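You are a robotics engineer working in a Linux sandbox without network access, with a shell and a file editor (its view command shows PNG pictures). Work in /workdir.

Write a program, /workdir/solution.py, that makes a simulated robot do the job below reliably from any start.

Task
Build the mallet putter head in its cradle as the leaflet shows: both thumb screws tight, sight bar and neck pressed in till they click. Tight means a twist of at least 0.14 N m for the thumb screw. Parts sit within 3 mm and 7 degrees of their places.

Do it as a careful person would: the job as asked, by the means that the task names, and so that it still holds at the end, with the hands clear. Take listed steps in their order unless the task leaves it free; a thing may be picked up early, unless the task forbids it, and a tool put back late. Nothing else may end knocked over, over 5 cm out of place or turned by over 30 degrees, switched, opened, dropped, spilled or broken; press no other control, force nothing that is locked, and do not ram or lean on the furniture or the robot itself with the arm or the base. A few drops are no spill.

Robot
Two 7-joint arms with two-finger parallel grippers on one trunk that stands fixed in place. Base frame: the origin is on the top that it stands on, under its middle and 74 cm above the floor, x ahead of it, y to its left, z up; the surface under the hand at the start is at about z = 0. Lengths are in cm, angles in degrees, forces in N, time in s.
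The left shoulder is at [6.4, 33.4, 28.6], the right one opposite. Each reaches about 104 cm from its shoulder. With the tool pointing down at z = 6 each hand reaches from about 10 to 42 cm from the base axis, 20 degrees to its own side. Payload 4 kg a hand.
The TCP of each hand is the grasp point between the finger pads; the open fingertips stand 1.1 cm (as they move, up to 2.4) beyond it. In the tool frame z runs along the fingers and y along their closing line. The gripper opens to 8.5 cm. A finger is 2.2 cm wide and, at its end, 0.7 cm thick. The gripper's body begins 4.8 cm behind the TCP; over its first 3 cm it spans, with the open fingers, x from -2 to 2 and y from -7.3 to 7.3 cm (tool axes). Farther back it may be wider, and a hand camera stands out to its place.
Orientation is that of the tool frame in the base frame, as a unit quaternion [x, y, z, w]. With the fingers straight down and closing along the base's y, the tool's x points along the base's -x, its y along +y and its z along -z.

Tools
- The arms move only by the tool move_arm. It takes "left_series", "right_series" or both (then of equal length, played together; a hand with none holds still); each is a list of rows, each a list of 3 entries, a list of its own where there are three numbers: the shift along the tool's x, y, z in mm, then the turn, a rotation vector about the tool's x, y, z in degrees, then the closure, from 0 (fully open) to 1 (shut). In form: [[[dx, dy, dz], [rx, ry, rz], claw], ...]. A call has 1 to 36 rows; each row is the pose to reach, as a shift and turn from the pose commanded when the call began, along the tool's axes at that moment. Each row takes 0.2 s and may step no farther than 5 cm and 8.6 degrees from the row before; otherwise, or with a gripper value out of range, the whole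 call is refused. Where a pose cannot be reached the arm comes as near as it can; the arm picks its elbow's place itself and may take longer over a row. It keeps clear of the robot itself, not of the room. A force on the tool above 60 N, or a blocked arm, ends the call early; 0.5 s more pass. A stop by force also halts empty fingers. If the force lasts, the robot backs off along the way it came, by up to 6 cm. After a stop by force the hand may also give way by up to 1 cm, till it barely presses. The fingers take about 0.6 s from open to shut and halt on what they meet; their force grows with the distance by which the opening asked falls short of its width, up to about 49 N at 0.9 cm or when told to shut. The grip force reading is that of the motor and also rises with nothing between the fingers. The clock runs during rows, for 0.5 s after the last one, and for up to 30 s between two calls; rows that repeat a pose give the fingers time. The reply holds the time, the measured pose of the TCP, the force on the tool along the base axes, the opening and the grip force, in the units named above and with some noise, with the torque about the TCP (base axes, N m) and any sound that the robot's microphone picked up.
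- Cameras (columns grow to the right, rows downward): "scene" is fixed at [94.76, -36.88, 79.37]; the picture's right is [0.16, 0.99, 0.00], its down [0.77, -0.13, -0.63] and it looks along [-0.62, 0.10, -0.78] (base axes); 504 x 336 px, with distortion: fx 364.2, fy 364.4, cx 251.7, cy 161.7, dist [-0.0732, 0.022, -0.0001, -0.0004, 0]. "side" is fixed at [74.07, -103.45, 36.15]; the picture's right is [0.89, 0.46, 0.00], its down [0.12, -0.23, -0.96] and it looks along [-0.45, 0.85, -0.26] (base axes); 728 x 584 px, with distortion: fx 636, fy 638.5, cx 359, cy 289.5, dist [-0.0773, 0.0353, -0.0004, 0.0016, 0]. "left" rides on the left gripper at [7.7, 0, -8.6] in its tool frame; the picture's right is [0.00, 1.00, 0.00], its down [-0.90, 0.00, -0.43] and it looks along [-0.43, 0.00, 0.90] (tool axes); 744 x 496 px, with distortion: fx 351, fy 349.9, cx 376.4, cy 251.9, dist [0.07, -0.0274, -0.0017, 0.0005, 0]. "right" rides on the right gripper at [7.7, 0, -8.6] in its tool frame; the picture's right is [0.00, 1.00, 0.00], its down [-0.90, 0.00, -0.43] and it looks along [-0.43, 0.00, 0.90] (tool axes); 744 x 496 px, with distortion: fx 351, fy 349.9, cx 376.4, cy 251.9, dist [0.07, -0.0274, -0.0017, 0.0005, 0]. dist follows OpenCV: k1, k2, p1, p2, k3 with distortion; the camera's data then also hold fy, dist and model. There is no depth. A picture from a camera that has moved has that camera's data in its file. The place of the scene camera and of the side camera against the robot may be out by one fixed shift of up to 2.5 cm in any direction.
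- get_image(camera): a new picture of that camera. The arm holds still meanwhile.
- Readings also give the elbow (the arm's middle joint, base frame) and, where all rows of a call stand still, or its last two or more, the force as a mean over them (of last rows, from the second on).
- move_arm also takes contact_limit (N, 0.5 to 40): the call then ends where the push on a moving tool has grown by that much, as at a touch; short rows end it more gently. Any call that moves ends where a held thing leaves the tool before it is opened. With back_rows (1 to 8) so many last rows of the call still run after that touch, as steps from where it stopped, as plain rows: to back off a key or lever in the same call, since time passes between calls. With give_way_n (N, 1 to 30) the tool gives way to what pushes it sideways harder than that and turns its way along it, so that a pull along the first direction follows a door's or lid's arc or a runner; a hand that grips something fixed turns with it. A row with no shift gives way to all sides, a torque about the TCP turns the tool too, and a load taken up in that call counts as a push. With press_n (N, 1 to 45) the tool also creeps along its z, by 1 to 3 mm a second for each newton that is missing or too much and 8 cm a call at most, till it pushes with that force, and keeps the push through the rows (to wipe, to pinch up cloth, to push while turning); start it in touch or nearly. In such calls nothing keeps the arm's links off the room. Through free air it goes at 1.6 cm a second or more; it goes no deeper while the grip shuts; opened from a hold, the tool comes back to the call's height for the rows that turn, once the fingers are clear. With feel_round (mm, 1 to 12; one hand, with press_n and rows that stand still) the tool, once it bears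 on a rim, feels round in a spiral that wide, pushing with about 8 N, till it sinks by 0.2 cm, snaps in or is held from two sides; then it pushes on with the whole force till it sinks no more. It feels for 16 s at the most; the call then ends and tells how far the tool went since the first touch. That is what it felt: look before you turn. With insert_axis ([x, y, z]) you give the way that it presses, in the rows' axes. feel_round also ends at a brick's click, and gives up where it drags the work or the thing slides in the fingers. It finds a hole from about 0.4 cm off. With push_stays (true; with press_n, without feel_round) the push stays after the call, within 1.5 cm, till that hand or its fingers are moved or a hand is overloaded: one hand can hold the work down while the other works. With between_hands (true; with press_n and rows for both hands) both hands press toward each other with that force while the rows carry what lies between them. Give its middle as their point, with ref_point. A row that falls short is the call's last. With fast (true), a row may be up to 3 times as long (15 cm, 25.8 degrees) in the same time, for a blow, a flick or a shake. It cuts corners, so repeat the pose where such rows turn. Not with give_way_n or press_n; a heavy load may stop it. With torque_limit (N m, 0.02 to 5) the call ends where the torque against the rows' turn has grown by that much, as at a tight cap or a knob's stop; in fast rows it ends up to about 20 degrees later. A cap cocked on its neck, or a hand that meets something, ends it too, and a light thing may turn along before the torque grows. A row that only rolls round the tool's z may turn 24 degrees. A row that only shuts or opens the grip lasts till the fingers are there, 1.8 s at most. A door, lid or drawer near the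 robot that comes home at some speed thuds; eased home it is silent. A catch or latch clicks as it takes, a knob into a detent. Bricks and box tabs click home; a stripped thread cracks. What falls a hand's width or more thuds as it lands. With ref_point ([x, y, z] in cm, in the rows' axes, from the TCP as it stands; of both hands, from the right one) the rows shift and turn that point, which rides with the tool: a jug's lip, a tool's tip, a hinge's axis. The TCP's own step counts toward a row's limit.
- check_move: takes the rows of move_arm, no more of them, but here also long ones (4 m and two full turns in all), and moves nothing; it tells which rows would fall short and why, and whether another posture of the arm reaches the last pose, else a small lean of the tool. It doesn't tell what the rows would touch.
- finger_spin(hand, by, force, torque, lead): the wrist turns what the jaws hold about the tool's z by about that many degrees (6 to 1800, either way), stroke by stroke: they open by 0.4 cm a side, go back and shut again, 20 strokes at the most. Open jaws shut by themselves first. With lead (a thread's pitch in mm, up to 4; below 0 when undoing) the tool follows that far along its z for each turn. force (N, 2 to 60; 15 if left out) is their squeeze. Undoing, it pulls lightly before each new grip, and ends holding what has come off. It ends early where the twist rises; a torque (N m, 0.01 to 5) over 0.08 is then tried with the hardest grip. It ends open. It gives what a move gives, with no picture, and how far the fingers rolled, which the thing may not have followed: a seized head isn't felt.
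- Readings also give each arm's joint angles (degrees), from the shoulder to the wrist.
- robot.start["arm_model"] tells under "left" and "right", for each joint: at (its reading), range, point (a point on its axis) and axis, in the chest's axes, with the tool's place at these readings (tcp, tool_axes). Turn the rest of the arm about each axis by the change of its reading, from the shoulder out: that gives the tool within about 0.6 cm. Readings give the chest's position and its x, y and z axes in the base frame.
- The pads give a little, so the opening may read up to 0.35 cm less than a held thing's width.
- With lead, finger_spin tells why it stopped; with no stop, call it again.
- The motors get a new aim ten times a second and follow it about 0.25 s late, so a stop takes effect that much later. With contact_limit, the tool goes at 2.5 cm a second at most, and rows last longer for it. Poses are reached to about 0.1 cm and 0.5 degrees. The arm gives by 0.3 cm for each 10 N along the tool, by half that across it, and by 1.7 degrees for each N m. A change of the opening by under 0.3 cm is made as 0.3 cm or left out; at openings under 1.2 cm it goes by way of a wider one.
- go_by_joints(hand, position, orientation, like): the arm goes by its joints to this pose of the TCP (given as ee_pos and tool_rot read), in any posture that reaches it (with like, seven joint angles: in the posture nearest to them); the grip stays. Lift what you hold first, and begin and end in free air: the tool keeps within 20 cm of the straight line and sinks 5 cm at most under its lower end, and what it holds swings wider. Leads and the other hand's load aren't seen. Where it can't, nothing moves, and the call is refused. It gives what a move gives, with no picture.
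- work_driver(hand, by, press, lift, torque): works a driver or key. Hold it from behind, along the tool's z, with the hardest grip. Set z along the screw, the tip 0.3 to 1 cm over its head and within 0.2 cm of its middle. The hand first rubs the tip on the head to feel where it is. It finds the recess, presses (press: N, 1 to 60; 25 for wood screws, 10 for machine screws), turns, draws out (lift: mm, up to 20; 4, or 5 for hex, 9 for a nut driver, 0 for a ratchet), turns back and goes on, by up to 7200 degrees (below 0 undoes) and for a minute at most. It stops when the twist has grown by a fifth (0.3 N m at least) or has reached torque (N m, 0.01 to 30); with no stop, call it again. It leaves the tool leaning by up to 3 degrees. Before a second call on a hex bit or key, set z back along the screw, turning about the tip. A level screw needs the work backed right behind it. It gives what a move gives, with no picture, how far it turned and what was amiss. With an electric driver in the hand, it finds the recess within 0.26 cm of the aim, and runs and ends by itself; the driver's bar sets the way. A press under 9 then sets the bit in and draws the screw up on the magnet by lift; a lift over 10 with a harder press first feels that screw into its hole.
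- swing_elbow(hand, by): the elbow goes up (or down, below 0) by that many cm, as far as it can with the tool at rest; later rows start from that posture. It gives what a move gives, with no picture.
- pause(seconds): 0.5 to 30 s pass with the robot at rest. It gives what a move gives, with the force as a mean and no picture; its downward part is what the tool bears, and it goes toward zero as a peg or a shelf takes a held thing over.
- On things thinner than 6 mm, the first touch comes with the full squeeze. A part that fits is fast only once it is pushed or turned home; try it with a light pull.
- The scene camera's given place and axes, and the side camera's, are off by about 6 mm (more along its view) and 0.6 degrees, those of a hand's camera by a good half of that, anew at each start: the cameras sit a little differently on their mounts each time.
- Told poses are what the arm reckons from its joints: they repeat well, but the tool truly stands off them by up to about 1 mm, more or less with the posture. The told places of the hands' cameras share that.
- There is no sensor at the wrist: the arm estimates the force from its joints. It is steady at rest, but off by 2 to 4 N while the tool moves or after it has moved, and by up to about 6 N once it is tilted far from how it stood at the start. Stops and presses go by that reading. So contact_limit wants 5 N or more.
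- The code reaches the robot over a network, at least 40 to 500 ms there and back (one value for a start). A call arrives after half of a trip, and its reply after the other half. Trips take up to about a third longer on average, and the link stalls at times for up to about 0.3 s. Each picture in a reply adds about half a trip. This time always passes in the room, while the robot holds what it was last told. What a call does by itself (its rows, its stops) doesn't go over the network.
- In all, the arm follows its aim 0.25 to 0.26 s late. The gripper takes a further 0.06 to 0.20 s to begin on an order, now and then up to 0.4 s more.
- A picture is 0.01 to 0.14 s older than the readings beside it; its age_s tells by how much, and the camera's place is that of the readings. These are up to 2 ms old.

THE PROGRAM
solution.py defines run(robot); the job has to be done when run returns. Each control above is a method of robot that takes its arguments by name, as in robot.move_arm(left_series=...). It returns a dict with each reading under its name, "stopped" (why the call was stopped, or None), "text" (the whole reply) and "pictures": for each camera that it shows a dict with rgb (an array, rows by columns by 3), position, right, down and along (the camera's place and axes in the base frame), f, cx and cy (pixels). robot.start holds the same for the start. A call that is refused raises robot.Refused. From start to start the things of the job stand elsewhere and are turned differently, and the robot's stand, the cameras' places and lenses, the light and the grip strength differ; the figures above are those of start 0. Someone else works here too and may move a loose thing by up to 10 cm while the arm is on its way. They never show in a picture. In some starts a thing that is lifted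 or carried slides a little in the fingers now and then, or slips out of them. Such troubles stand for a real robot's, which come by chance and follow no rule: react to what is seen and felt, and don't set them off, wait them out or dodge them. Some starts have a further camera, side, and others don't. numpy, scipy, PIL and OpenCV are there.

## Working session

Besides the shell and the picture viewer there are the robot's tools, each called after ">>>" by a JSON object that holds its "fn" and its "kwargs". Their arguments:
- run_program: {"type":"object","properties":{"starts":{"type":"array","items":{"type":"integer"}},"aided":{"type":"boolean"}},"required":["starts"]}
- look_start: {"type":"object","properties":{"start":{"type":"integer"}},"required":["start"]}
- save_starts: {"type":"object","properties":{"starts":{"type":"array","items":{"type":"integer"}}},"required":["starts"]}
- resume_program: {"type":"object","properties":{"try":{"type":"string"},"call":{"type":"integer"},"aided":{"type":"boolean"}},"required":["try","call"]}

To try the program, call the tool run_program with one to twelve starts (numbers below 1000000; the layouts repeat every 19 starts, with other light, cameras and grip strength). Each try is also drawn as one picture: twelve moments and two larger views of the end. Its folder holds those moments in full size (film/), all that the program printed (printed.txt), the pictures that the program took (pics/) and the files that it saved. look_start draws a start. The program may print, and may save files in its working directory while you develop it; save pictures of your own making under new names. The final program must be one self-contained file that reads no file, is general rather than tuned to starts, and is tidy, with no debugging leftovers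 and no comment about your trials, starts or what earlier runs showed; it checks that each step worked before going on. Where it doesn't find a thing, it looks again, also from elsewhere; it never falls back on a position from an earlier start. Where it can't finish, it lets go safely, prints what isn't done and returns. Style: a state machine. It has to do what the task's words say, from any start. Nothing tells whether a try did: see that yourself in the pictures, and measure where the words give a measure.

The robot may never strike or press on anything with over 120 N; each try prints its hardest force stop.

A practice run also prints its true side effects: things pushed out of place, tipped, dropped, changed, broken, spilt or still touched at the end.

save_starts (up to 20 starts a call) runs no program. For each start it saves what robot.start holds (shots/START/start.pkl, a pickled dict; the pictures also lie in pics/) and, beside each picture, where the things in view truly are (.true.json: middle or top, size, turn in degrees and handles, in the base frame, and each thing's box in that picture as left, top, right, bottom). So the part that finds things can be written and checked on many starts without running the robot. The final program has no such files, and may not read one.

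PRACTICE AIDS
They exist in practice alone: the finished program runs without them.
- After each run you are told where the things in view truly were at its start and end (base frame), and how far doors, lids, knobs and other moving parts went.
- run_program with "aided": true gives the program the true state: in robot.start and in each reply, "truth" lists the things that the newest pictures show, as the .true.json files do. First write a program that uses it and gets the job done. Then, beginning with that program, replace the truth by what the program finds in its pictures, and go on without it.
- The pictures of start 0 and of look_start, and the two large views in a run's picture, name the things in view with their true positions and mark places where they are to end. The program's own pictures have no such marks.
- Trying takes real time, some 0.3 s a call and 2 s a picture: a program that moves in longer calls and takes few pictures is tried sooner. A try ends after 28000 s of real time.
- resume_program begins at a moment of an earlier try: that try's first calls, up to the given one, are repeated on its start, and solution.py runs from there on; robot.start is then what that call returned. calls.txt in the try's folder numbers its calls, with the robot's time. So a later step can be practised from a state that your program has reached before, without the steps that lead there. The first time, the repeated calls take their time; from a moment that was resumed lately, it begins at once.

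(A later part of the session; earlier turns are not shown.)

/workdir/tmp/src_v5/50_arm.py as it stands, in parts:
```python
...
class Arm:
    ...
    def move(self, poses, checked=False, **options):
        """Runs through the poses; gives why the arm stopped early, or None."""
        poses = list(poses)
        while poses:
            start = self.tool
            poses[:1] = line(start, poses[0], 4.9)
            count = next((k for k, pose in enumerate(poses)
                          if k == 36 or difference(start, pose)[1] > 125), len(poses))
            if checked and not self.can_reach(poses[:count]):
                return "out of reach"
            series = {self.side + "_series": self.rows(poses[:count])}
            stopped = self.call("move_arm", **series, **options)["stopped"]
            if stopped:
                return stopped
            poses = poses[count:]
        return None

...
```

```bash
cd /workdir && for r in 40 50 38 47; do echo == $r; grep "finger_spin\|press_n\|heard\|STOP\|target z" runs/013_start$r/trace.txt | sed "s/'hand': //; s/'by': 1800, 'force': 20, 'torque': 0.2, 'lead': 1//; s/move_arm //; s/the commanded pose is now the measured one//" | cut -c1-190; done; awk '/Done: sight bar/{f=1} f{print}' runs/013_start40/trace.txt | cut -c1-170 | head -60
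```

```text
== 40
   #60 {} z6.07 F [0.4, -0.9, -0.2] o 2.19 STOP stopped in row 5 (left hand): the held thing left the tool; 
   #61 {} z6.48 F [0.9, -0.6, -0.2] o 0.0 STOP stopped in row 1 (left hand): the held thing left the tool; 
    target z 5.97
   #348 finger_spin {'right', } z5.96 F [-1.1, -1.4, -0.7] o 2.92  fingers rolled: 950.0 strokes: 6
   #349 finger_spin {'right', } z5.96 F [-1.1, 0.1, -0.7] o 2.92 STOP fingers rolled: 120.0 strokes: 3 stopped: the twist at the wrist rose to the torque asked for
    target z 5.95
   #413 finger_spin {'left', } z6.01 F [0.5, -0.6, 0.3] o 2.92  fingers rolled: 910.0 strokes: 6
   #414 finger_spin {'left', } z6.00 F [-0.8, -0.4, -0.5] o 2.92 STOP fingers rolled: 144.0 strokes: 3 stopped: the twist at the wrist rose to the torque asked for
   #439 {} z7.84 F [-0.7, -1.3, -1.1] o 0.0 STOP stopped in row 12 (left hand): the held thing left the tool; 
    target z 5.96
   #487 {'press_n': 45} z5.97 F [-7.4, 14.7, 44.3] o 0.0  heard: snap
   #520 {'contact_limit': 8} z11.34 F [-0.6, 0.6, 0.4] o 1.28 STOP stopped in row 7 (right hand): the force on the tool changed by as much as was asked; the commanded pose now lies on the ro
   #527 {'contact_limit': 8} z11.33 F [0.0, -0.2, 1.3] o 1.28 STOP stopped in row 5 (right hand): the force on the tool changed by as much as was asked; the commanded pose now lies on the ro
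   #528 {'press_n': 12, 'feel_round': 3} z9.51 F [-0.5, 0.7, 1.8] o 1.28 STOP the right tool went since the first touch: [0.05, 0.23, -1.8] stopped in row 3 (right hand): it sank and bears a
    target z 9.23
   #541 {'contact_limit': 8} z9.46 F [-0.5, -0.6, 1.6] o 0.0 STOP stopped in row 5 (right hand): the force on the tool changed by as much as was asked; the commanded pose now lies on the row
   #542 {'press_n': 45} z9.29 F [-4.9, -4.0, 42.9] o 0.0  heard: snap
== 50
   #137 {'contact_limit': 8} z5.65 F [-1.9, 0.1, 2.4] o 0.44 STOP stopped in row 14 (right hand): the force on the tool changed by as much as was asked; the commanded pose now lies on the ro
    target z 5.95
   #417 finger_spin {'left', } z5.93 F [0.0, 0.9, -0.9] o 2.91  fingers rolled: 920.0 strokes: 6
   #418 finger_spin {'left', } z5.85 F [0.3, -1.4, -0.9] o 2.96 STOP fingers rolled: 144.0 strokes: 3 stopped: the twist at the wrist rose to the torque asked for
    target z 6.02
   #465 finger_spin {'right', } z6.06 F [-1.0, -0.6, 0.5] o 2.96  fingers rolled: 970.0 strokes: 6
   #466 finger_spin {'right', } z6.07 F [-0.7, 0.0, 0.8] o 2.91 STOP fingers rolled: 113.0 strokes: 3 stopped: the twist at the wrist rose to the torque asked for
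    target z 5.96
   #512 {'press_n': 45} z6.03 F [-6.8, 16.5, 44.5] o 0.0  heard: snap
    target z 9.28
   #560 {'press_n': 45} z9.30 F [-3.8, -6.2, 43.7] o 0.0  heard: snap
== 38
    target z 5.95
   #315 finger_spin {'right', } z6.05 F [0.3, -1.0, -0.1] o 2.92  fingers rolled: 940.0 strokes: 6
   #316 finger_spin {'right', } z6.05 F [1.3, 0.4, -0.5] o 2.92 STOP fingers rolled: 136.0 strokes: 3 stopped: the twist at the wrist rose to the torque asked for
    target z 5.86
   #399 finger_spin {'right', } z6.04 F [-0.1, -0.5, 1.0] o 2.96  fingers rolled: 940.0 strokes: 6
   #400 finger_spin {'right', } z5.99 F [0.4, 0.4, 1.2] o 3.04 STOP fingers rolled: 144.0 strokes: 3 stopped: the twist at the wrist rose to the torque asked for
    target z 5.96
   #452 {'press_n': 45} z5.95 F [-6.4, -2.9, 44.5] o 0.0  heard: snap
    target z 9.20
   #542 {'contact_limit': 8} z9.39 F [-0.3, -0.8, 2.5] o 0.0 STOP stopped in row 5 (right hand): the force on the tool changed by as much as was asked; the commanded pose now lies on the row
   #543 {'press_n': 45} z9.25 F [-7.9, -1.9, 44.9] o 0.0  heard: snap
== 47
   #98 {} z9.37 F [0.0, 0.0, -0.7] o 0.0 STOP stopped in row 1 (right hand): the held thing left the tool; 
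    target z 5.91
   #450 finger_spin {'right', } z5.95 F [0.0, 0.7, -0.3] o 2.92  fingers rolled: 940.0 strokes: 6
   #451 finger_spin {'right', } z5.92 F [0.0, 0.2, -0.6] o 2.92 STOP fingers rolled: 143.0 strokes: 3 stopped: the twist at the wrist rose to the torque asked for
    target z 5.89
   #495 finger_spin {'right', } z5.85 F [1.0, 0.4, -0.1] o 2.92  fingers rolled: 950.0 strokes: 6
   #496 finger_spin {'right', } z5.82 F [-0.3, 0.6, 0.2] o 2.92 STOP fingers rolled: 144.0 strokes: 3 stopped: the twist at the wrist rose to the torque asked for
   #528 {'contact_limit': 8} z5.50 F [-1.8, 2.0, 3.7] o 5.08 STOP stopped in row 5 (left hand): the force on the tool changed by as much as was asked; the commanded pose now lies on the row'
    target z 5.88
   #542 {'press_n': 45} z5.96 F [-8.1, 9.9, 45.1] o 0.0  heard: snap
    target z 9.15
   #617 {'press_n': 45} z9.28 F [-8.2, 10.2, 45.4] o 0.0  heard: snap
>> Done: sight bar pressed in
CHOOSE t=877
LOCATE t=877
   #498 pic
    putter neck [40.17 -25.39 0.66|y-102.3 t90.0] 0.70/0.90 s18 
PLAN t=895
    right w1.2 seat=True cost 10.9 n1 pick [ 47.  41.   3. -20.  22.  42.] place [ 28. -45.  10.  42.  43. 136.] [26.81 -23.99 1.76|y-89.5 t0.0]
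APPROACH t=895
   #503 pic
PICK t=901
   #504 move_arm {'contact_limit': 15} z4.76 F [-0.2, -1.0, 0.2] o 2.24  
   #505 move_arm {'contact_limit': 10} z2.84 F [0.1, -0.6, 1.1] o 2.24  
   #510 pic
   fit fit putter neck 0.41 (-0.02 +0.01 +0.00|-0.2 -0.0 -0.3)
CARRY t=913
ALIGN t=919
   #515 pic
   follow n54 firm 30.3 slid 37.5 (-0.26 -0.00 +0.16|+0.1 +2.1 -0.0)
   fit anchor cradle 0.76 (+0.07 -0.10 +0.02|+0.0 +0.0 -0.1)
   fit anchor mallet body 0.78 (+0.01 -0.00 +0.00|+0.0 -0.0 -0.0)
    place z 10.04
LOWER t=919
   #516 move_arm {'contact_limit': 10} z12.03 F [0.0, 0.8, 0.0] o 1.28  
   #520 move_arm {'contact_limit': 8} z11.34 F [-0.6, 0.6, 0.4] o 1.28 STOP stopped in row 7 (right hand): the force on the tool changed by as much as was asked; the comm
ALIGN t=928
   #522 pic
   follow n54 firm 36.1 slid 39.9 (+0.23 -0.00 -0.25|+0.3 -0.1 +0.6)
   fit anchor cradle 0.78 (+0.01 -0.01 -0.01|+0.0 +0.0 +0.1)
   fit anchor mallet body 0.78 (+0.00 -0.01 +0.00|+0.0 -0.0 +0.1)
    place z 9.70
LOWER t=928
   #523 move_arm {'contact_limit': 10} z11.77 F [-0.5, -0.1, -0.4] o 1.28  
   #527 move_arm {'contact_limit': 8} z11.33 F [0.0, -0.2, 1.3] o 1.28 STOP stopped in row 5 (right hand): the force on the tool changed by as much as was asked; the comm
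   #528 move_arm {'press_n': 12, 'feel_round': 3} z9.51 F [-0.5, 0.7, 1.8] o 1.28 STOP the right tool went since the first touch: [0.05, 0.23, -1.8] stopped in row 3 (rig
RELEASE t=941
CHECK t=944
   #533 pic
   fit anchor cradle 0.67 (-0.00 +0.06 -0.01|-0.0 +0.0 -0.1)
   fit anchor mallet body 0.72 (+0.02 +0.00 +0.00|-0.0 +0.0 -0.2)
   seat putter neck 0.58/0.77 (+0.03 -0.01 +0.08|-0.1 +0.3 +0.0)
   seat putter neck 0.63/0.79 (-0.02 +0.02 -0.01|-0.0 +0.3 +0.0)
   bears 0.62
FASTEN t=948
   #536 pic
   fit anchor cradle 0.70 (-0.06 +0.07 -0.01|-0.0 +0.0 +0.0)
   fit anchor mallet body 0.77 (+0.01 +0.00 +0.00|+0.0 +0.0 -0.0)
    target z 9.23
PRESS t=952
   #537 move_arm {'contact_limit': 10} z10.02 F [0.1, -0.7, 1.0] o 0.0  
   #541 move_arm {'contact_limit': 8} z9.46 F [-0.5, -0.6, 1.6] o 0.0 STOP stopped in row 5 (right hand): the force on the tool changed by as much as was asked; the comma
   #542 move_arm {'press_n': 45} z9.29 F [-4.9, -4.0, 42.9] o 0.0  heard: snap
CHECK t=966
   #547 pic
   fit anchor cradle 0.70 (+0.07 -0.01 +0.09|+0.0 +0.0 +0.2)
   fit anchor mallet body 0.74 (+0.01 +0.00 +0.00|+0.0 -0.0 +0.1)
   seat putter neck 0.67/0.71 (-0.02 -0.01 +0.02|+0.0 +0.1 -0.3)
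   seat putter neck 0.68/0.71 (+0.01 +0.02 -0.05|-0.2 +0.2 -0.1)
   bears 0.67
>> Done: neck pressed in
CHOOSE t=968
```

>>> {"fn": "run_program", "kwargs": {"starts": [58,60,61,62,63,64,65,67,68,70,71,72], "aided": true}}

```text
start 58: the program ran to its end; ended at 954 s after 658 calls; force stops 0; side effects: none; picture: runs/014_start58/film.png
truly, at the start (base frame, cm): mallet body middle [30.7, 15.5, 1.3], turned -97.0 degrees; face insert middle [29.6, -20.6, 1.3], turned -91.0 degrees; brass weight middle [13.2, -15.0, 1.1], turned -172.0 degrees; brass weight middle [26.7, -8.8, 1.7], turned 14.0 degrees; red weight middle [35.2, -21.2, 1.1], turned -132.0 degrees; red weight middle [20.5, -10.6, 2.7], turned 93.0 degrees; crown plate middle [37.8, 38.7, 0.4], turned -127.0 degrees; thumb screw middle [13.9, 8.8, 1.0], turned -89.0 degrees; thumb screw middle [37.0, -8.7, 1.0], turned 134.0 degrees; sight bar middle [32.5, -42.3, 0.5], turned -169.0 degrees; putter neck middle [6.8, -14.9, 1.1], turned -21.0 degrees; leaflet middle [52.8, 2.4, 13.3], turned -82.0 degrees; crown rest middle [27.9, 29.5, 0.5], turned -90.0 degrees; parts block middle [25.5, -25.6, 0.7], turned -91.0 degrees; masking tape middle [65.0, -48.0, 1.3], turned -90.0 degrees; ferrules carton middle [67.0, 40.0, 2.8], turned -93.0 degrees
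truly, at the end (base frame, cm): mallet body middle [25.5, -5.0, 2.1], turned -89.0 degrees; face insert middle [20.8, -5.1, 2.3], turned -89.0 degrees; brass weight middle [23.6, -1.0, 2.3], turned -169.0 degrees; brass weight middle [23.8, -9.2, 2.3], turned 67.0 degrees; red weight middle [28.2, -1.9, 2.3], turned -131.0 degrees; red weight middle [28.4, -8.0, 2.3], turned 104.0 degrees; crown plate middle [25.9, -5.1, 3.0], turned -89.0 degrees; thumb screw middle [26.1, -8.3, 3.3], turned -94.0 degrees; thumb screw middle [25.9, -1.7, 3.3], turned 129.0 degrees; sight bar middle [25.9, -5.0, 3.1], turned -89.0 degrees; putter neck middle [21.2, -9.5, 5.6], turned -88.0 degrees; crown rest middle [27.9, 29.5, 0.5], turned -90.0 degrees; parts block middle [25.5, -25.6, 0.7], turned -91.0 degrees; mug middle [53.0, -68.0, 4.8], turned -50.0 degrees
3 setbacks: the jaws shut to 0.00 cm, which is not the brass weight | the brass weight is not where it was seen | the putter neck slipped out of the fingers 
 The putter head is built.
calls 658 real 1414 s, of which robot 1243 s

start 60: the program ran to its end; ended at 910 s after 566 calls; force stops 0; side effects: none; picture: runs/014_start60/film.png
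truly, at the start (base frame, cm): mallet body middle [21.9, 2.7, 1.3], turned 111.0 degrees; face insert middle [38.1, -32.8, 1.3], turned -101.0 degrees; brass weight middle [25.0, -12.3, 2.7], turned -99.0 degrees; brass weight middle [38.7, -18.0, 1.1], turned -29.0 degrees; red weight middle [16.0, -38.0, 1.1], turned -138.0 degrees; red weight middle [19.4, -8.5, 1.1], turned -117.0 degrees; crown plate middle [39.2, 38.4, 0.4], turned 0.0 degrees; thumb screw middle [39.6, -6.8, 1.0], turned -51.0 degrees; thumb screw middle [32.7, -18.7, 0.8], turned -5.0 degrees; sight bar middle [27.0, -18.7, 1.4], turned -115.0 degrees; putter neck middle [9.3, -15.2, 1.1], turned -46.0 degrees; leaflet middle [56.4, -20.7, 13.3], turned -90.0 degrees; parts block middle [33.2, -36.9, 0.7], turned -101.0 degrees; crown rest middle [32.9, 24.5, 0.5], turned -90.0 degrees; masking tape middle [70.0, -53.0, 1.3], turned -90.0 degrees
truly, at the end (base frame, cm): mallet body middle [30.5, -10.0, 2.1], turned -90.0 degrees; face insert middle [25.8, -10.1, 2.3], turned -90.0 degrees; brass weight middle [28.6, -6.0, 2.3], turned -94.0 degrees; brass weight middle [28.7, -14.2, 2.3], turned -30.0 degrees; red weight middle [33.4, -13.1, 2.3], turned -144.0 degrees; red weight middle [33.2, -6.9, 2.3], turned -111.0 degrees; crown plate middle [30.9, -10.1, 3.0], turned -89.0 degrees; thumb screw middle [31.0, -13.3, 3.3], turned -56.0 degrees; thumb screw middle [31.0, -6.7, 3.3], turned -12.0 degrees; sight bar middle [30.9, -10.0, 3.1], turned -89.0 degrees; putter neck middle [26.2, -14.5, 5.6], turned -89.0 degrees; parts block middle [33.2, -37.0, 0.7], turned -101.0 degrees; crown rest middle [32.9, 24.5, 0.5], turned -90.0 degrees
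0 setbacks:  
 The putter head is built.
calls 566 real 1275 s, of which robot 1132 s

start 61: the program ran to its end; ended at 777 s after 507 calls; force stops 0; side effects: none; picture: runs/014_start61/film.png
truly, at the start (base frame, cm): mallet body middle [13.7, -17.8, 1.3], turned -96.0 degrees; face insert middle [54.1, -32.4, 1.3], turned -54.0 degrees; brass weight middle [25.0, -5.7, 1.1], turned 156.0 degrees; brass weight middle [65.8, -35.8, 1.1], turned 149.0 degrees; red weight middle [51.4, -53.4, 1.1], turned -162.0 degrees; red weight middle [40.1, -40.1, 1.1], turned -14.0 degrees; crown plate middle [14.6, 14.5, 1.1], turned 99.0 degrees; thumb screw middle [31.6, -9.1, 1.0], turned 106.0 degrees; thumb screw middle [28.8, -25.9, 1.0], turned -66.0 degrees; sight bar middle [33.8, -37.7, 0.5], turned -31.0 degrees; putter neck middle [21.2, -29.4, 1.1], turned 25.0 degrees; leaflet middle [51.8, -2.8, 13.3], turned -49.0 degrees; parts block middle [53.9, -38.8, 0.7], turned -54.0 degrees; crown rest middle [13.0, 5.2, 0.5], turned -45.0 degrees
truly, at the end (base frame, cm): mallet body middle [35.8, -20.8, 2.1], turned -44.0 degrees; face insert middle [32.5, -24.2, 2.3], turned -44.0 degrees; brass weight middle [37.5, -24.9, 2.3], turned 155.0 degrees; brass weight middle [31.5, -19.3, 2.3], turned 158.0 degrees; red weight middle [39.9, -20.9, 2.3], turned -155.0 degrees; red weight middle [35.4, -16.7, 2.3], turned -11.0 degrees; crown plate middle [36.0, -20.5, 3.0], turned -43.0 degrees; thumb screw middle [38.5, -22.7, 3.3], turned 101.0 degrees; thumb screw middle [33.7, -18.2, 3.3], turned -79.0 degrees; sight bar middle [36.0, -20.5, 3.1], turned -43.0 degrees; putter neck middle [35.9, -27.0, 5.6], turned -43.0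 degrees; ferrules carton middle [33.2, 40.3, 2.8], turned -48.0 degrees; crown rest middle [13.0, 5.2, 0.5], turned -45.0 degrees; leaflet middle [51.8, -2.8, 13.3], turned -49.0 degrees; parts block middle [53.9, -38.8, 0.7], turned -54.0 degrees; lead tape carton middle [21.9, 50.2, 2.8], turned -41.0 degrees
3 setbacks: the jaws shut to 0.00 cm, which is not the brass weight | the brass weight is not where it was seen | the red weight slipped out of the fingers 
 The putter head is built.
calls 507 real 1183 s, of which robot 1064 s

start 62: the program ran to its end; ended at 885 s after 559 calls; force stops 0; side effects: none; picture: runs/014_start62/film.png
truly, at the start (base frame, cm): mallet body middle [17.1, -4.3, 1.3], turned 57.0 degrees; face insert middle [46.0, -26.6, 1.3], turned -39.0 degrees; brass weight middle [53.6, -21.4, 1.1], turned 22.0 degrees; brass weight middle [55.6, -26.5, 1.1], turned -95.0 degrees; red weight middle [44.2, -46.6, 1.1], turned 21.0 degrees; red weight middle [42.6, -14.6, 1.1], turned 121.0 degrees; crown plate middle [0.4, 19.1, 1.2], turned 0.0 degrees; thumb screw middle [30.0, -1.7, 1.0], turned 70.0 degrees; thumb screw middle [39.7, -22.3, 1.0], turned 130.0 degrees; sight bar middle [29.3, -38.3, 0.5], turned -157.0 degrees; putter neck middle [53.1, -33.6, 4.3], turned -39.0 degrees; leaflet middle [41.5, 6.4, 13.3], turned -43.0 degrees; parts block middle [47.4, -32.9, 0.7], turned -39.0 degrees
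truly, at the end (base frame, cm): mallet body middle [28.6, -13.9, 2.1], turned -45.0 degrees; face insert middle [25.4, -17.2, 2.3], turned -44.0 degrees; brass weight middle [24.4, -12.3, 2.3], turned 18.0 degrees; brass weight middle [30.3, -18.0, 2.3], turned -92.0 degrees; red weight middle [32.8, -14.0, 2.3], turned 34.0 degrees; red weight middle [28.3, -9.7, 2.3], turned 125.0 degrees; crown plate middle [28.9, -13.6, 3.0], turned -44.0 degrees; thumb screw middle [26.6, -11.2, 3.3], turned 65.0 degrees; thumb screw middle [31.3, -15.8, 3.3], turned 165.0 degrees; sight bar middle [28.9, -13.6, 3.1], turned 136.0 degrees; putter neck middle [28.7, -20.1, 5.6], turned -44.0 degrees; leaflet middle [41.5, 6.4, 13.3], turned -43.0 degrees; parts block middle [47.4, -32.9, 0.7], turned -39.0 degrees; ferrules carton middle [26.2, 47.4, 2.8], turned -48.0 degrees; crown rest middle [6.5, 16.4, 0.5], turned -83.0 degrees
3 setbacks: the brass weight slipped out of the fingers | the crown plate slipped out of the fingers | the crown plate is not in its seat 
 The putter head is built.
calls 559 real 1299 s, of which robot 1142 s

start 63: the program ran to its end; ended at 925 s after 588 calls; force stops 0; side effects: none; picture: runs/014_start63/film.png
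truly, at the start (base frame, cm): mallet body middle [27.5, 10.0, 1.3], turned -168.0 degrees; face insert middle [38.3, -31.2, 1.3], turned -97.0 degrees; brass weight middle [29.3, -8.2, 1.9], turned 24.0 degrees; brass weight middle [20.3, -25.0, 1.1], turned 6.0 degrees; red weight middle [17.1, -40.2, 1.1], turned 177.0 degrees; red weight middle [42.2, -12.5, 1.1], turned 53.0 degrees; crown plate middle [23.6, 38.1, 0.4], turned -27.0 degrees; thumb screw middle [25.6, -22.3, 1.0], turned -10.0 degrees; thumb screw middle [39.6, -1.5, 1.0], turned 166.0 degrees; sight bar middle [21.3, -7.3, 0.5], turned -169.0 degrees; putter neck middle [20.8, -18.3, 1.1], turned -25.0 degrees; leaflet middle [57.6, -2.6, 13.3], turned -98.0 degrees; parts block middle [33.7, -35.7, 0.7], turned -97.0 degrees; crown rest middle [32.9, 24.5, 0.5], turned -90.0 degrees; ferrules carton middle [72.0, 35.0, 2.8], turned -93.0 degrees; masking tape middle [70.0, -53.0, 1.3], turned -90.0 degrees
truly, at the end (base frame, cm): mallet body middle [30.5, -10.0, 2.1], turned -89.0 degrees; face insert middle [25.8, -10.1, 2.3], turned -89.0 degrees; brass weight middle [28.8, -14.1, 2.3], turned 16.0 degrees; brass weight middle [28.7, -5.9, 2.3], turned 5.0 degrees; red weight middle [33.3, -6.8, 2.3], turned 174.0 degrees; red weight middle [33.4, -13.0, 2.3], turned 51.0 degrees; crown plate middle [31.0, -10.0, 3.0], turned -89.0 degrees; thumb screw middle [31.0, -6.7, 3.3], turned -13.0 degrees; thumb screw middle [31.1, -13.3, 3.3], turned -82.0 degrees; sight bar middle [31.0, -10.0, 3.2], turned -89.0 degrees; putter neck middle [26.2, -14.4, 5.6], turned -91.0 degrees; parts block middle [33.7, -35.6, 0.7], turned -97.0 degrees; crown rest middle [32.9, 24.5, 0.5], turned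 -90.0 degrees
2 setbacks: the jaws shut to 0.00 cm, which is not the thumb screw | the thumb screw is not where it was seen 
 The putter head is built.
calls 588 real 1319 s, of which robot 1153 s

start 64: the program ran to its end; ended at 1245 s after 645 calls; force stops 0; side effects: none; picture: runs/014_start64/film.png
truly, at the start (base frame, cm): mallet body middle [12.8, -16.7, 1.3], turned -54.0 degrees; face insert middle [35.1, -50.9, 1.3], turned -91.0 degrees; brass weight middle [24.9, -31.5, 2.7], turned -99.0 degrees; brass weight middle [25.3, -27.7, 2.7], turned 99.0 degrees; red weight middle [41.2, -52.1, 1.1], turned 48.0 degrees; red weight middle [30.6, -27.7, 1.9], turned 47.0 degrees; crown plate middle [32.3, 8.2, 1.1], turned 148.0 degrees; thumb screw middle [13.5, -34.5, 1.0], turned 96.0 degrees; thumb screw middle [19.9, -34.6, 1.0], turned 76.0 degrees; sight bar middle [17.8, -50.6, 0.5], turned 141.0 degrees; putter neck middle [39.1, -38.2, 1.1], turned 121.0 degrees; crown rest middle [27.6, 0.9, 0.5], turned -107.0 degrees; leaflet middle [58.2, -21.1, 13.3], turned -78.0 degrees; parts block middle [31.0, -55.8, 0.7], turned -91.0 degrees; masking tape middle [70.0, -73.0, 1.3], turned -90.0 degrees; ferrules carton middle [72.0, 15.0, 2.8], turned -93.0 degrees
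truly, at the end (base frame, cm): mallet body middle [30.5, -30.0, 2.1], turned -89.0 degrees; face insert middle [25.8, -30.0, 2.3], turned -89.0 degrees; brass weight middle [28.6, -25.9, 2.3], turned -101.0 degrees; brass weight middle [28.8, -34.1, 2.3], turned 96.0 degrees; red weight middle [33.4, -33.0, 2.3], turned 54.0 degrees; red weight middle [33.2, -26.8, 2.3], turned 53.0 degrees; crown plate middle [30.9, -29.9, 3.0], turned -90.0 degrees; thumb screw middle [31.0, -33.3, 3.3], turned 25.0 degrees; thumb screw middle [31.0, -26.7, 3.3], turned 102.0 degrees; sight bar middle [30.9, -30.0, 3.1], turned -89.0 degrees; putter neck middle [26.2, -34.4, 5.6], turned -89.0 degrees; parts block middle [31.0, -55.8, 0.7], turned -91.0 degrees
10 setbacks: the jaws shut to 0.00 cm, which is not the red weight | the red weight is not where it was seen | the hand cannot get to the thumb screw like this | no way with the thumb screw like this | no way with the thumb screw like this | no way with the thumb screw like this 
 The putter head is built.
calls 645 real 1609 s, of which robot 1377 s

start 65: the program ran to its end; ended at 1552 s after 864 calls; force stops 0; side effects: none; picture: runs/014_start65/film.png
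truly, at the start (base frame, cm): mallet body middle [20.5, 10.5, 1.3], turned -79.0 degrees; face insert middle [32.3, -30.2, 1.3], turned -91.0 degrees; brass weight middle [19.9, -1.7, 1.1], turned 109.0 degrees; brass weight middle [22.4, -18.1, 0.9], turned -118.0 degrees; red weight middle [22.4, -13.8, 0.9], turned 176.0 degrees; red weight middle [21.3, -8.6, 0.9], turned 68.0 degrees; crown plate middle [34.6, 22.8, 1.2], turned 73.0 degrees; thumb screw middle [32.3, 1.8, 1.0], turned -88.0 degrees; thumb screw middle [9.0, -25.9, 1.0], turned 41.0 degrees; sight bar middle [15.4, -21.7, 0.5], turned -143.0 degrees; putter neck middle [43.1, -27.7, 1.1], turned 136.0 degrees; leaflet middle [58.5, -11.8, 13.3], turned -84.0 degrees; parts block middle [28.2, -35.2, 0.7], turned -91.0 degrees; crown rest middle [39.5, 21.1, 0.5], turned -108.0 degrees; ferrules carton middle [72.0, 35.0, 2.8], turned -93.0 degrees; masking tape middle [70.0, -53.0, 1.3], turned -90.0 degrees
truly, at the end (base frame, cm): mallet body middle [30.5, -10.0, 2.1], turned -90.0 degrees; face insert middle [25.8, -10.1, 2.3], turned -90.0 degrees; brass weight middle [28.6, -6.0, 2.3], turned 110.0 degrees; brass weight middle [28.8, -14.2, 2.3], turned -24.0 degrees; red weight middle [33.4, -13.1, 2.3], turned 71.0 degrees; red weight middle [33.3, -6.9, 2.3], turned -83.0 degrees; crown plate middle [30.9, -10.0, 3.0], turned -90.0 degrees; thumb screw middle [31.0, -6.7, 3.3], turned -168.0 degrees; thumb screw middle [31.0, -13.3, 3.3], turned 26.0 degrees; sight bar middle [30.9, -10.0, 3.1], turned 91.0 degrees; putter neck middle [26.2, -14.5, 5.6], turned -89.0 degrees; parts block middle [28.0, -35.8, 0.7], turned -87.0 degrees; crown rest middle [39.5, 20.8, 0.5],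 turned -108.0 degrees
4 setbacks: the brass weight slipped out of the fingers | the brass weight slipped out of the fingers | the putter neck does not go down to its place | the putter neck is not where it was seen 
 The putter head is built.
calls 864 real 1946 s, of which robot 1722 s

start 67: the program ran to its end; ended at 845 s after 565 calls; force stops 0; side effects: none; picture: runs/014_start67/film.png
truly, at the start (base frame, cm): mallet body middle [14.7, 9.0, 1.3], turned 44.0 degrees; face insert middle [34.2, -31.9, 1.3], turned -89.0 degrees; brass weight middle [17.2, -36.5, 1.1], turned -38.0 degrees; brass weight middle [28.1, -16.5, 2.7], turned -95.0 degrees; red weight middle [40.2, -44.1, 1.1], turned 80.0 degrees; red weight middle [39.9, -36.3, 1.1], turned -180.0 degrees; crown plate middle [47.7, 17.6, 0.4], turned -62.0 degrees; thumb screw middle [34.6, -20.6, 1.0], turned -74.0 degrees; thumb screw middle [19.0, -8.7, 1.0], turned -66.0 degrees; sight bar middle [40.3, -5.6, 0.5], turned -147.0 degrees; putter neck middle [9.7, -19.8, 1.1], turned -106.0 degrees; leaflet middle [56.6, -21.8, 13.3], turned -97.0 degrees; parts block middle [30.2, -37.0, 0.7], turned -89.0 degrees; mug middle [58.0, -73.0, 4.8], turned -50.0 degrees; masking tape middle [70.0, -53.0, 1.3], turned -90.0 degrees; shaft shims carton middle [72.0, -70.0, 2.8], turned -95.0 degrees
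truly, at the end (base frame, cm): mallet body middle [30.5, -10.1, 2.1], turned -90.0 degrees; face insert middle [25.8, -10.1, 2.3], turned -90.0 degrees; brass weight middle [28.6, -6.0, 2.3], turned -70.0 degrees; brass weight middle [28.7, -14.2, 2.3], turned -89.0 degrees; red weight middle [33.3, -13.1, 2.3], turned 81.0 degrees; red weight middle [33.3, -6.9, 2.3], turned 178.0 degrees; crown plate middle [30.8, -10.0, 3.0], turned -89.0 degrees; thumb screw middle [31.0, -13.3, 3.3], turned -85.0 degrees; thumb screw middle [30.9, -6.8, 3.3], turned -64.0 degrees; sight bar middle [30.9, -10.1, 3.1], turned -89.0 degrees; putter neck middle [26.1, -14.5, 5.6], turned -90.0 degrees; parts block middle [30.2, -37.0, 0.7], turned -89.0 degrees; crown rest middle [32.9, 24.5, 0.5], turned -90.0 degrees; leaflet middle [56.6, -21.8, 13.3], turned -97.0 degrees
0 setbacks:  
 The putter head is built.
calls 565 real 1233 s, of which robot 1087 s

start 68: the program ran to its end; ended at 810 s after 525 calls; force stops 0; side effects: none; picture: runs/014_start68/film.png
truly, at the start (base frame, cm): mallet body middle [27.9, -6.9, 1.3], turned 105.0 degrees; face insert middle [51.2, -31.9, 1.3], turned -37.0 degrees; brass weight middle [41.5, -27.4, 1.9], turned 118.0 degrees; brass weight middle [41.4, -45.2, 1.1], turned -26.0 degrees; red weight middle [44.8, -18.7, 1.1], turned -157.0 degrees; red weight middle [24.5, -24.8, 1.1], turned 109.0 degrees; crown plate middle [6.5, -15.5, 0.4], turned 146.0 degrees; thumb screw middle [25.8, -31.6, 1.0], turned 174.0 degrees; thumb screw middle [62.3, -19.7, 1.0], turned 102.0 degrees; sight bar middle [28.1, -39.0, 0.5], turned -138.0 degrees; putter neck middle [40.0, -51.7, 1.1], turned -173.0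 degrees; leaflet middle [49.1, 3.8, 13.3], turned -46.0 degrees; parts block middle [52.8, -38.1, 0.7], turned -37.0 degrees
truly, at the end (base frame, cm): mallet body middle [35.7, -20.9, 2.1], turned -44.0 degrees; face insert middle [32.5, -24.3, 2.3], turned -44.0 degrees; brass weight middle [37.5, -25.1, 2.3], turned 122.0 degrees; brass weight middle [31.5, -19.4, 2.3], turned -31.0 degrees; red weight middle [40.0, -21.1, 2.3], turned -163.0 degrees; red weight middle [35.5, -16.8, 2.3], turned 114.0 degrees; crown plate middle [36.1, -20.7, 3.0], turned -44.0 degrees; thumb screw middle [33.7, -18.2, 3.3], turned 171.0 degrees; thumb screw middle [38.4, -22.9, 3.3], turned 100.0 degrees; sight bar middle [36.0, -20.6, 3.1], turned 136.0 degrees; putter neck middle [42.0, -33.5, 1.4], turned 130.0 degrees; leaflet middle [49.1, 3.8, 13.3], turned -46.0 degrees; ferrules carton middle [33.2, 40.3, 2.8], turned -48.0 degrees; crown rest middle [13.0, 5.2, 0.5], turned -45.0 degrees; parts block middle [52.7, -38.1, 0.7], turned -37.0 degrees; lead tape carton middle [21.9, 50.2, 2.8], turned -41.0 degrees
8 setbacks: the putter neck slipped out of the fingers | the putter neck is not in its seat | no grip found for the putter neck | no grip found for the putter neck | no grip found for the putter neck | no grip found for the putter neck 
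 Not done: neck pressed in.
calls 525 real 1170 s, of which robot 1038 s

start 70: the program ran to its end; ended at 416 s after 165 calls; force stops 0; side effects: none; picture: runs/014_start70/film.png
truly, at the start (base frame, cm): mallet body middle [14.8, 1.7, 1.3], turned -159.0 degrees; face insert middle [35.0, -29.5, 1.3], turned -94.0 degrees; brass weight middle [43.4, -7.4, 1.1], turned 122.0 degrees; brass weight middle [35.6, -14.7, 2.7], turned -177.0 degrees; red weight middle [26.6, -9.3, 1.9], turned -109.0 degrees; red weight middle [27.8, -13.9, 1.9], turned -158.0 degrees; crown plate middle [25.6, 33.5, 0.9], turned 33.0 degrees; thumb screw middle [21.0, -9.4, 1.0], turned -73.0 degrees; thumb screw middle [40.9, -30.6, 1.0], turned 150.0 degrees; sight bar middle [8.3, -22.5, 0.5], turned -148.0 degrees; putter neck middle [40.1, -9.0, 1.1], turned 140.0 degrees; leaflet middle [57.7, -13.0, 13.3], turned -86.0 degrees; crown rest middle [33.0, 24.4, 0.5], turned -90.0 degrees; parts block middle [30.7, -34.2, 0.7], turned -94.0 degrees
truly, at the end (base frame, cm): mallet body middle [14.8, 1.7, 1.3], turned -159.0 degrees; face insert middle [35.0, -29.5, 1.3], turned -94.0 degrees; brass weight middle [43.4, -7.4, 1.1], turned 122.0 degrees; brass weight middle [42.4, -20.8, 1.1], turned 180.0 degrees; red weight middle [34.6, 4.7, 1.1], turned -108.0 degrees; red weight middle [26.4, 5.3, 1.1], turned -155.0 degrees; crown plate middle [25.6, 33.5, 0.9], turned 33.0 degrees; thumb screw middle [21.0, -9.4, 1.0], turned -73.0 degrees; thumb screw middle [40.9, -30.6, 1.0], turned 150.0 degrees; sight bar middle [8.3, -22.5, 0.5], turned -148.0 degrees; putter neck middle [40.1, -9.0, 1.1], turned 140.0 degrees; parts block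 middle [30.7, -34.2, 0.7], turned -94.0 degrees; crown rest middle [33.0, 24.4, 0.5], turned -90.0 degrees
7 setbacks: the jaws shut to 0.00 cm, which is not the red weight | the red weight is not where it was seen | no grip found for the mallet body | no grip found for the mallet body | no grip found for the mallet body | no grip found for the mallet body 
 Not done: mallet body into the cradle; face insert into its slot; brass weight into the left front pocket; brass weight into the right front pocket; r
calls 165 real 676 s, of which robot 299 s

start 71: the program ran to its end; ended at 836 s after 575 calls; force stops 0; side effects: none; picture: runs/014_start71/film.png
truly, at the start (base frame, cm): mallet body middle [16.8, 17.2, 1.3], turned 72.0 degrees; face insert middle [33.9, -30.0, 1.3], turned -93.0 degrees; brass weight middle [18.8, -13.5, 1.1], turned 128.0 degrees; brass weight middle [31.1, -8.6, 1.9], turned -75.0 degrees; red weight middle [41.9, -36.1, 1.1], turned -168.0 degrees; red weight middle [38.7, -20.1, 1.1], turned 103.0 degrees; crown plate middle [34.0, 21.3, 1.2], turned 80.0 degrees; thumb screw middle [34.6, -1.7, 1.0], turned 84.0 degrees; thumb screw middle [38.4, -14.6, 1.0], turned 29.0 degrees; sight bar middle [28.3, -19.1, 1.0], turned -93.0 degrees; putter neck middle [16.2, -32.2, 1.1], turned -65.0 degrees; parts block middle [29.7, -34.8, 0.7], turned -93.0 degrees; leaflet middle [57.2, -18.8, 13.3], turned -95.0 degrees
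truly, at the end (base frame, cm): mallet body middle [30.5, -10.0, 2.1], turned -90.0 degrees; face insert middle [25.8, -10.0, 2.3], turned -90.0 degrees; brass weight middle [28.6, -5.9, 2.3], turned 127.0 degrees; brass weight middle [28.7, -14.2, 2.3], turned -82.0 degrees; red weight middle [33.3, -13.2, 2.3], turned -164.0 degrees; red weight middle [33.3, -6.9, 2.3], turned 100.0 degrees; crown plate middle [30.8, -10.1, 3.0], turned -91.0 degrees; thumb screw middle [31.0, -6.7, 3.3], turned 80.0 degrees; thumb screw middle [31.0, -13.3, 3.3], turned 26.0 degrees; sight bar middle [30.9, -10.0, 3.1], turned -90.0 degrees; putter neck middle [26.1, -14.5, 5.6], turned -89.0 degrees; parts block middle [29.7, -34.8, 0.7], turned -93.0 degrees; crown rest middle [34.2, 28.6, 0.5], turned -114.0 degrees
0 setbacks:  
 The putter head is built.
calls 575 real 1252 s, of which robot 1084 s

start 72: the program ran to its end; ended at 838 s after 537 calls; force stops 0; side effects: none; picture: runs/014_start72/film.png
truly, at the start (base frame, cm): mallet body middle [21.3, -9.9, 1.3], turned -144.0 degrees; face insert middle [47.2, -36.4, 1.3], turned -31.0 degrees; brass weight middle [38.0, -17.5, 1.9], turned -134.0 degrees; brass weight middle [35.1, -35.7, 1.1], turned 33.0 degrees; red weight middle [34.4, -19.3, 1.9], turned 61.0 degrees; red weight middle [26.5, -17.8, 1.1], turned 127.0 degrees; crown plate middle [18.8, 20.6, 0.4], turned 120.0 degrees; thumb screw middle [17.5, -22.7, 1.0], turned 158.0 degrees; thumb screw middle [38.5, -30.5, 1.0], turned -90.0 degrees; sight bar middle [42.7, -23.5, 2.1], turned 161.0 degrees; putter neck middle [55.3, -28.7, 1.1], turned 148.0 degrees; parts block middle [49.3, -42.4, 0.7], turned -31.0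 degrees; leaflet middle [58.8, -4.0, 13.3], turned -52.0 degrees; crown rest middle [13.0, 5.2, 0.5], turned -45.0 degrees; ferrules carton middle [33.2, 40.3, 2.8], turned -48.0 degrees
truly, at the end (base frame, cm): mallet body middle [35.8, -20.9, 2.1], turned -45.0 degrees; face insert middle [32.5, -24.2, 2.3], turned -45.0 degrees; brass weight middle [31.6, -19.3, 2.3], turned -132.0 degrees; brass weight middle [37.5, -25.0, 2.3], turned 33.0 degrees; red weight middle [40.0, -21.0, 2.3], turned 60.0 degrees; red weight middle [35.5, -16.7, 2.3], turned 130.0 degrees; crown plate middle [36.1, -20.5, 3.0], turned -44.0 degrees; thumb screw middle [38.5, -22.8, 3.3], turned 154.0 degrees; thumb screw middle [33.8, -18.2, 3.3], turned -92.0 degrees; sight bar middle [36.1, -20.6, 3.1], turned 136.0 degrees; putter neck middle [35.9, -27.1, 5.6], turned -43.0 degrees; ferrules carton middle [33.2, 40.3, 2.8], turned -48.0 degrees; parts block middle [49.3, -42.4, 0.7], turned -31.0 degrees; crown rest middle [13.0, 5.2, 0.5], turned -45.0 degrees; lead tape carton middle [21.9, 50.2, 2.8], turned -41.0 degrees; leaflet middle [58.8, -4.0, 13.3], turned -52.0 degrees
0 setbacks:  
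 The putter head is built.
calls 537 real 1297 s, of which robot 1119 s
```

```bash
cd /workdir; ls runs | tail -20; wc -l src/*.py; cat runs/014_start70/trace.txt | cut -c1-200 | head -120
```

```text
012_start27
012_start30
013_start38
013_start40
013_start45
013_start47
013_start49
013_start50
014_start58
014_start60
014_start61
014_start62
014_start63
014_start64
014_start65
014_start67
014_start68
014_start70
014_start71
014_start72
    19 src/00_head.py
   216 src/10_geometry.py
    71 src/15_hand.py
   203 src/20_models.py
   294 src/30_view.py
   455 src/40_find.py
   217 src/50_arm.py
    59 src/55_scene.py
   292 src/60_plan.py
   101 src/65_rig.py
   489 src/70_job.py
  2416 total
SURVEY t=0
   #7 pic
   #12 pic
INSPECT t=14
   #17 pic
   fit anchor cradle 0.85 (+0.06 +0.00 -0.06|+0.0 -0.0 -0.1)
    cradle [30.55 -10.05 -0.06|y-90.0 t0.0] 0.64/0.76 s9 
    leaflet [57.49 -12.28 -0.00|y-86.3 t0.0] 0.00/0.00 s0 
    parts block [30.69 -34.21 -0.00|y-93.8 t0.0] 0.78/0.94 s8 
    mallet body [15.00 1.54 -0.02|y-159.0 t0.0] 0.89/0.83 s11 
    crown plate [26.00 32.97 0.53|y33.2 t6.8] 0.87/0.94 s8 LOOSE
    crown rest [32.83 24.38 0.00|y90.1 t0.0] 0.59/0.87 s9 
    face insert [35.00 -29.49 0.20|y-94.0 t0.0] 0.86/0.87 s9 
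    sight bar [8.38 -22.53 0.00|y32.2 t0.0] 0.77/0.90 s7 
    thumb screw [40.92 -30.56 0.00|y-1.5 t0.0] 0.79/0.90 s11 
    putter neck [40.36 -13.05 0.65|y91.4 t90.0] 0.78/0.91 s16 
    brass weight [43.43 -7.44 -0.01|y-0.1 t0.0] 0.64/0.89 s17 
    thumb screw [21.11 -9.43 0.00|y-5.2 t0.0] 0.89/0.88 s12 
    red weight [26.68 -9.33 0.80|y0.5 t0.0] 0.86/0.77 s13 
    red weight [27.80 -13.92 0.70|y3.3 t0.0] 0.86/0.87 s14 
    missing ['brass weight']
CHOOSE t=26
SEARCH t=26
   #22 swing_elbow {'hand': 'left', 'by': 30} z18.08 F [-1.1, -0.3, -0.7] o 8.53  
   #23 pic
CHOOSE t=36
LOCATE t=36
   #28 swing_elbow {'hand': 'left', 'by': 30} z11.84 F [-0.7, -0.6, -1.1] o 8.53  
   #29 pic
    red weight [26.61 -9.27 0.70|y-1.2 t0.0] 0.70/0.67 s17 
PLAN t=54
    left w1.2 seat=False cost 4.1 n1 pick [  47.  -64.    5.   -0.   -0. -102.] place [  40.  -45.    4.    0.    0. -120.] [34.55 4.65 0.00|y15.0 t0.0]
APPROACH t=54
   #37 pic
PICK t=70
   #38 move_arm {'contact_limit': 15} z6.61 F [-0.3, -0.2, -0.8] o 3.28  
   #39 move_arm {'contact_limit': 10} z4.54 F [-1.0, 0.4, -1.5] o 3.28  
   #44 pic
   fit fit red weight 0.55 (+0.02 -0.00 +0.00|-0.0 -0.1 +0.0)
CARRY t=80
ALIGN t=82
   #49 pic
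   follow n35 firm 23.5 slid 23.7 (-0.00 -0.00 +0.00|+0.0 +0.0 +0.0)
    place z 3.85
LOWER t=82
   #50 move_arm {'contact_limit': 10} z4.26 F [-1.1, 0.3, -0.9] o 1.28  
   #54 move_arm {'contact_limit': 8} z3.82 F [-0.5, 0.3, -0.3] o 1.28  
RELEASE t=88
CHOOSE t=90
LOCATE t=90
   #59 swing_elbow {'hand': 'left', 'by': 30} z11.71 F [-0.5, 0.1, -0.3] o 8.53  
   #60 pic
    red weight [27.80 -13.88 0.70|y-2.5 t0.0] 0.68/0.82 s17 
PLAN t=99
    left w1.2 seat=False cost 4.1 n1 pick [  52.  -65.    5.   -0.   -0. -117.] place [  44.  -80.    4.    0.    0. -100.] [13.55 -10.05 0.00|y0.0 t0.0]
APPROACH t=99
   #66 pic
PICK t=109
   #67 move_arm {'contact_limit': 15} z6.62 F [0.3, 0.5, -0.7] o 3.19  
   #68 move_arm {'contact_limit': 10} z4.52 F [0.2, 0.8, 0.4] o 3.19  
>> mallet body into the cradle: the jaws shut to 0.00 cm, which is not the red weight
LOCATE t=119
   #79 pic
>> mallet body into the cradle: the red weight is not where it was seen
    red weight [27.79 -13.88 0.70|y-4.3 t0.0] 0.71/0.83 s17 
CHOOSE t=129
LOCATE t=129
   #82 swing_elbow {'hand': 'left', 'by': 30} z12.48 F [-1.4, 1.0, -0.4] o 8.53  
   #83 pic
    brass weight [35.62 -14.69 1.50|y2.3 t0.0] 0.72/0.91 s17 
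PLAN t=142
    left w1.8 seat=False cost 3.6 n1 pick [ 56. -58.   4.  -0.   0.  90.] place [ 65. -56.   3.   0.   0.  86.] [42.25 -20.90 0.00|y-150.0 t0.0]
APPROACH t=142
   #89 pic
PICK t=150
   #90 move_arm {'contact_limit': 15} z6.16 F [-0.7, 0.9, 0.4] o 3.76  
   #91 move_arm {'contact_limit': 10} z4.11 F [-0.2, 0.4, -0.9] o 3.76  
   #94 pic
   fit fit brass weight 0.61 (-0.06 +0.01 -0.01|+0.2 -0.4 +0.0)
CARRY t=159
ALIGN t=161
   #99 pic
   follow n61 firm 36.8 slid 45.0 (-0.09 +0.00 +0.02|+0.1 -3.9 -0.0)
    place z 2.64
LOWER t=161
   #100 move_arm {'contact_limit': 10} z3.06 F [0.7, 0.1, -2.3] o 1.81  
   #104 move_arm {'contact_limit': 8} z2.55 F [-1.2, -0.6, -0.8] o 1.81  
RELEASE t=166
CHOOSE t=169
LOCATE t=169
   #111 swing_elbow {'hand': 'left', 'by': 30} z11.71 F [-0.2, -0.2, -0.4] o 8.48  
   #112 pic
    red weight [33.15 -10.91 0.70|y-1.6 t0.0] 0.78/0.83 s17 
PLAN t=182
    left w1.8 seat=False cost 3.6 n1 pick [  52.  -58.    3.    0.    0. -123.] place [  34.  -53.    3.    0.    0. -127.] [26.50 5.35 0.00|y0.0 t0.0]
APPROACH t=182
   #118 pic
PICK t=190
   #119 move_arm {'contact_limit': 15} z5.31 F [0.5, -1.6, 0.3] o 3.84  
   #120 move_arm {'contact_limit': 10} z3.28 F [0.0, 0.1, -0.2] o 3.84  
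   #125 pic
   fit fit red weight 0.38 (-0.01 +0.00 -0.00|+0.1 -0.5 -0.0)
CARRY t=200
ALIGN t=202
   #130 pic
   follow n61 firm 44.3 slid 44.8 (-0.00 +0.00 -0.00|+0.0 +0.0 +0.0)
    place z 2.59
LOWER t=202
   #131 move_arm {'contact_limit': 10} z3.06 F [0.0, -0.1, -0.7] o 1.81  
   #135 move_arm {'contact_limit': 8} z2.55 F [0.6, -0.7, -0.9] o 1.81  
RELEASE t=208
CHOOSE t=210
LOCATE t=210
   #140 pic
    mallet body [14.78 1.69 -0.06|y-158.8 t0.0] 0.88/0.92 s14 
PLAN t=229
>> mallet body into the cradle: no grip found for the mallet body
LOCATE t=229
   #147 pic
    mallet body [14.78 1.65 -0.08|y-158.9 t0.0] 0.81/0.97 s14 
```

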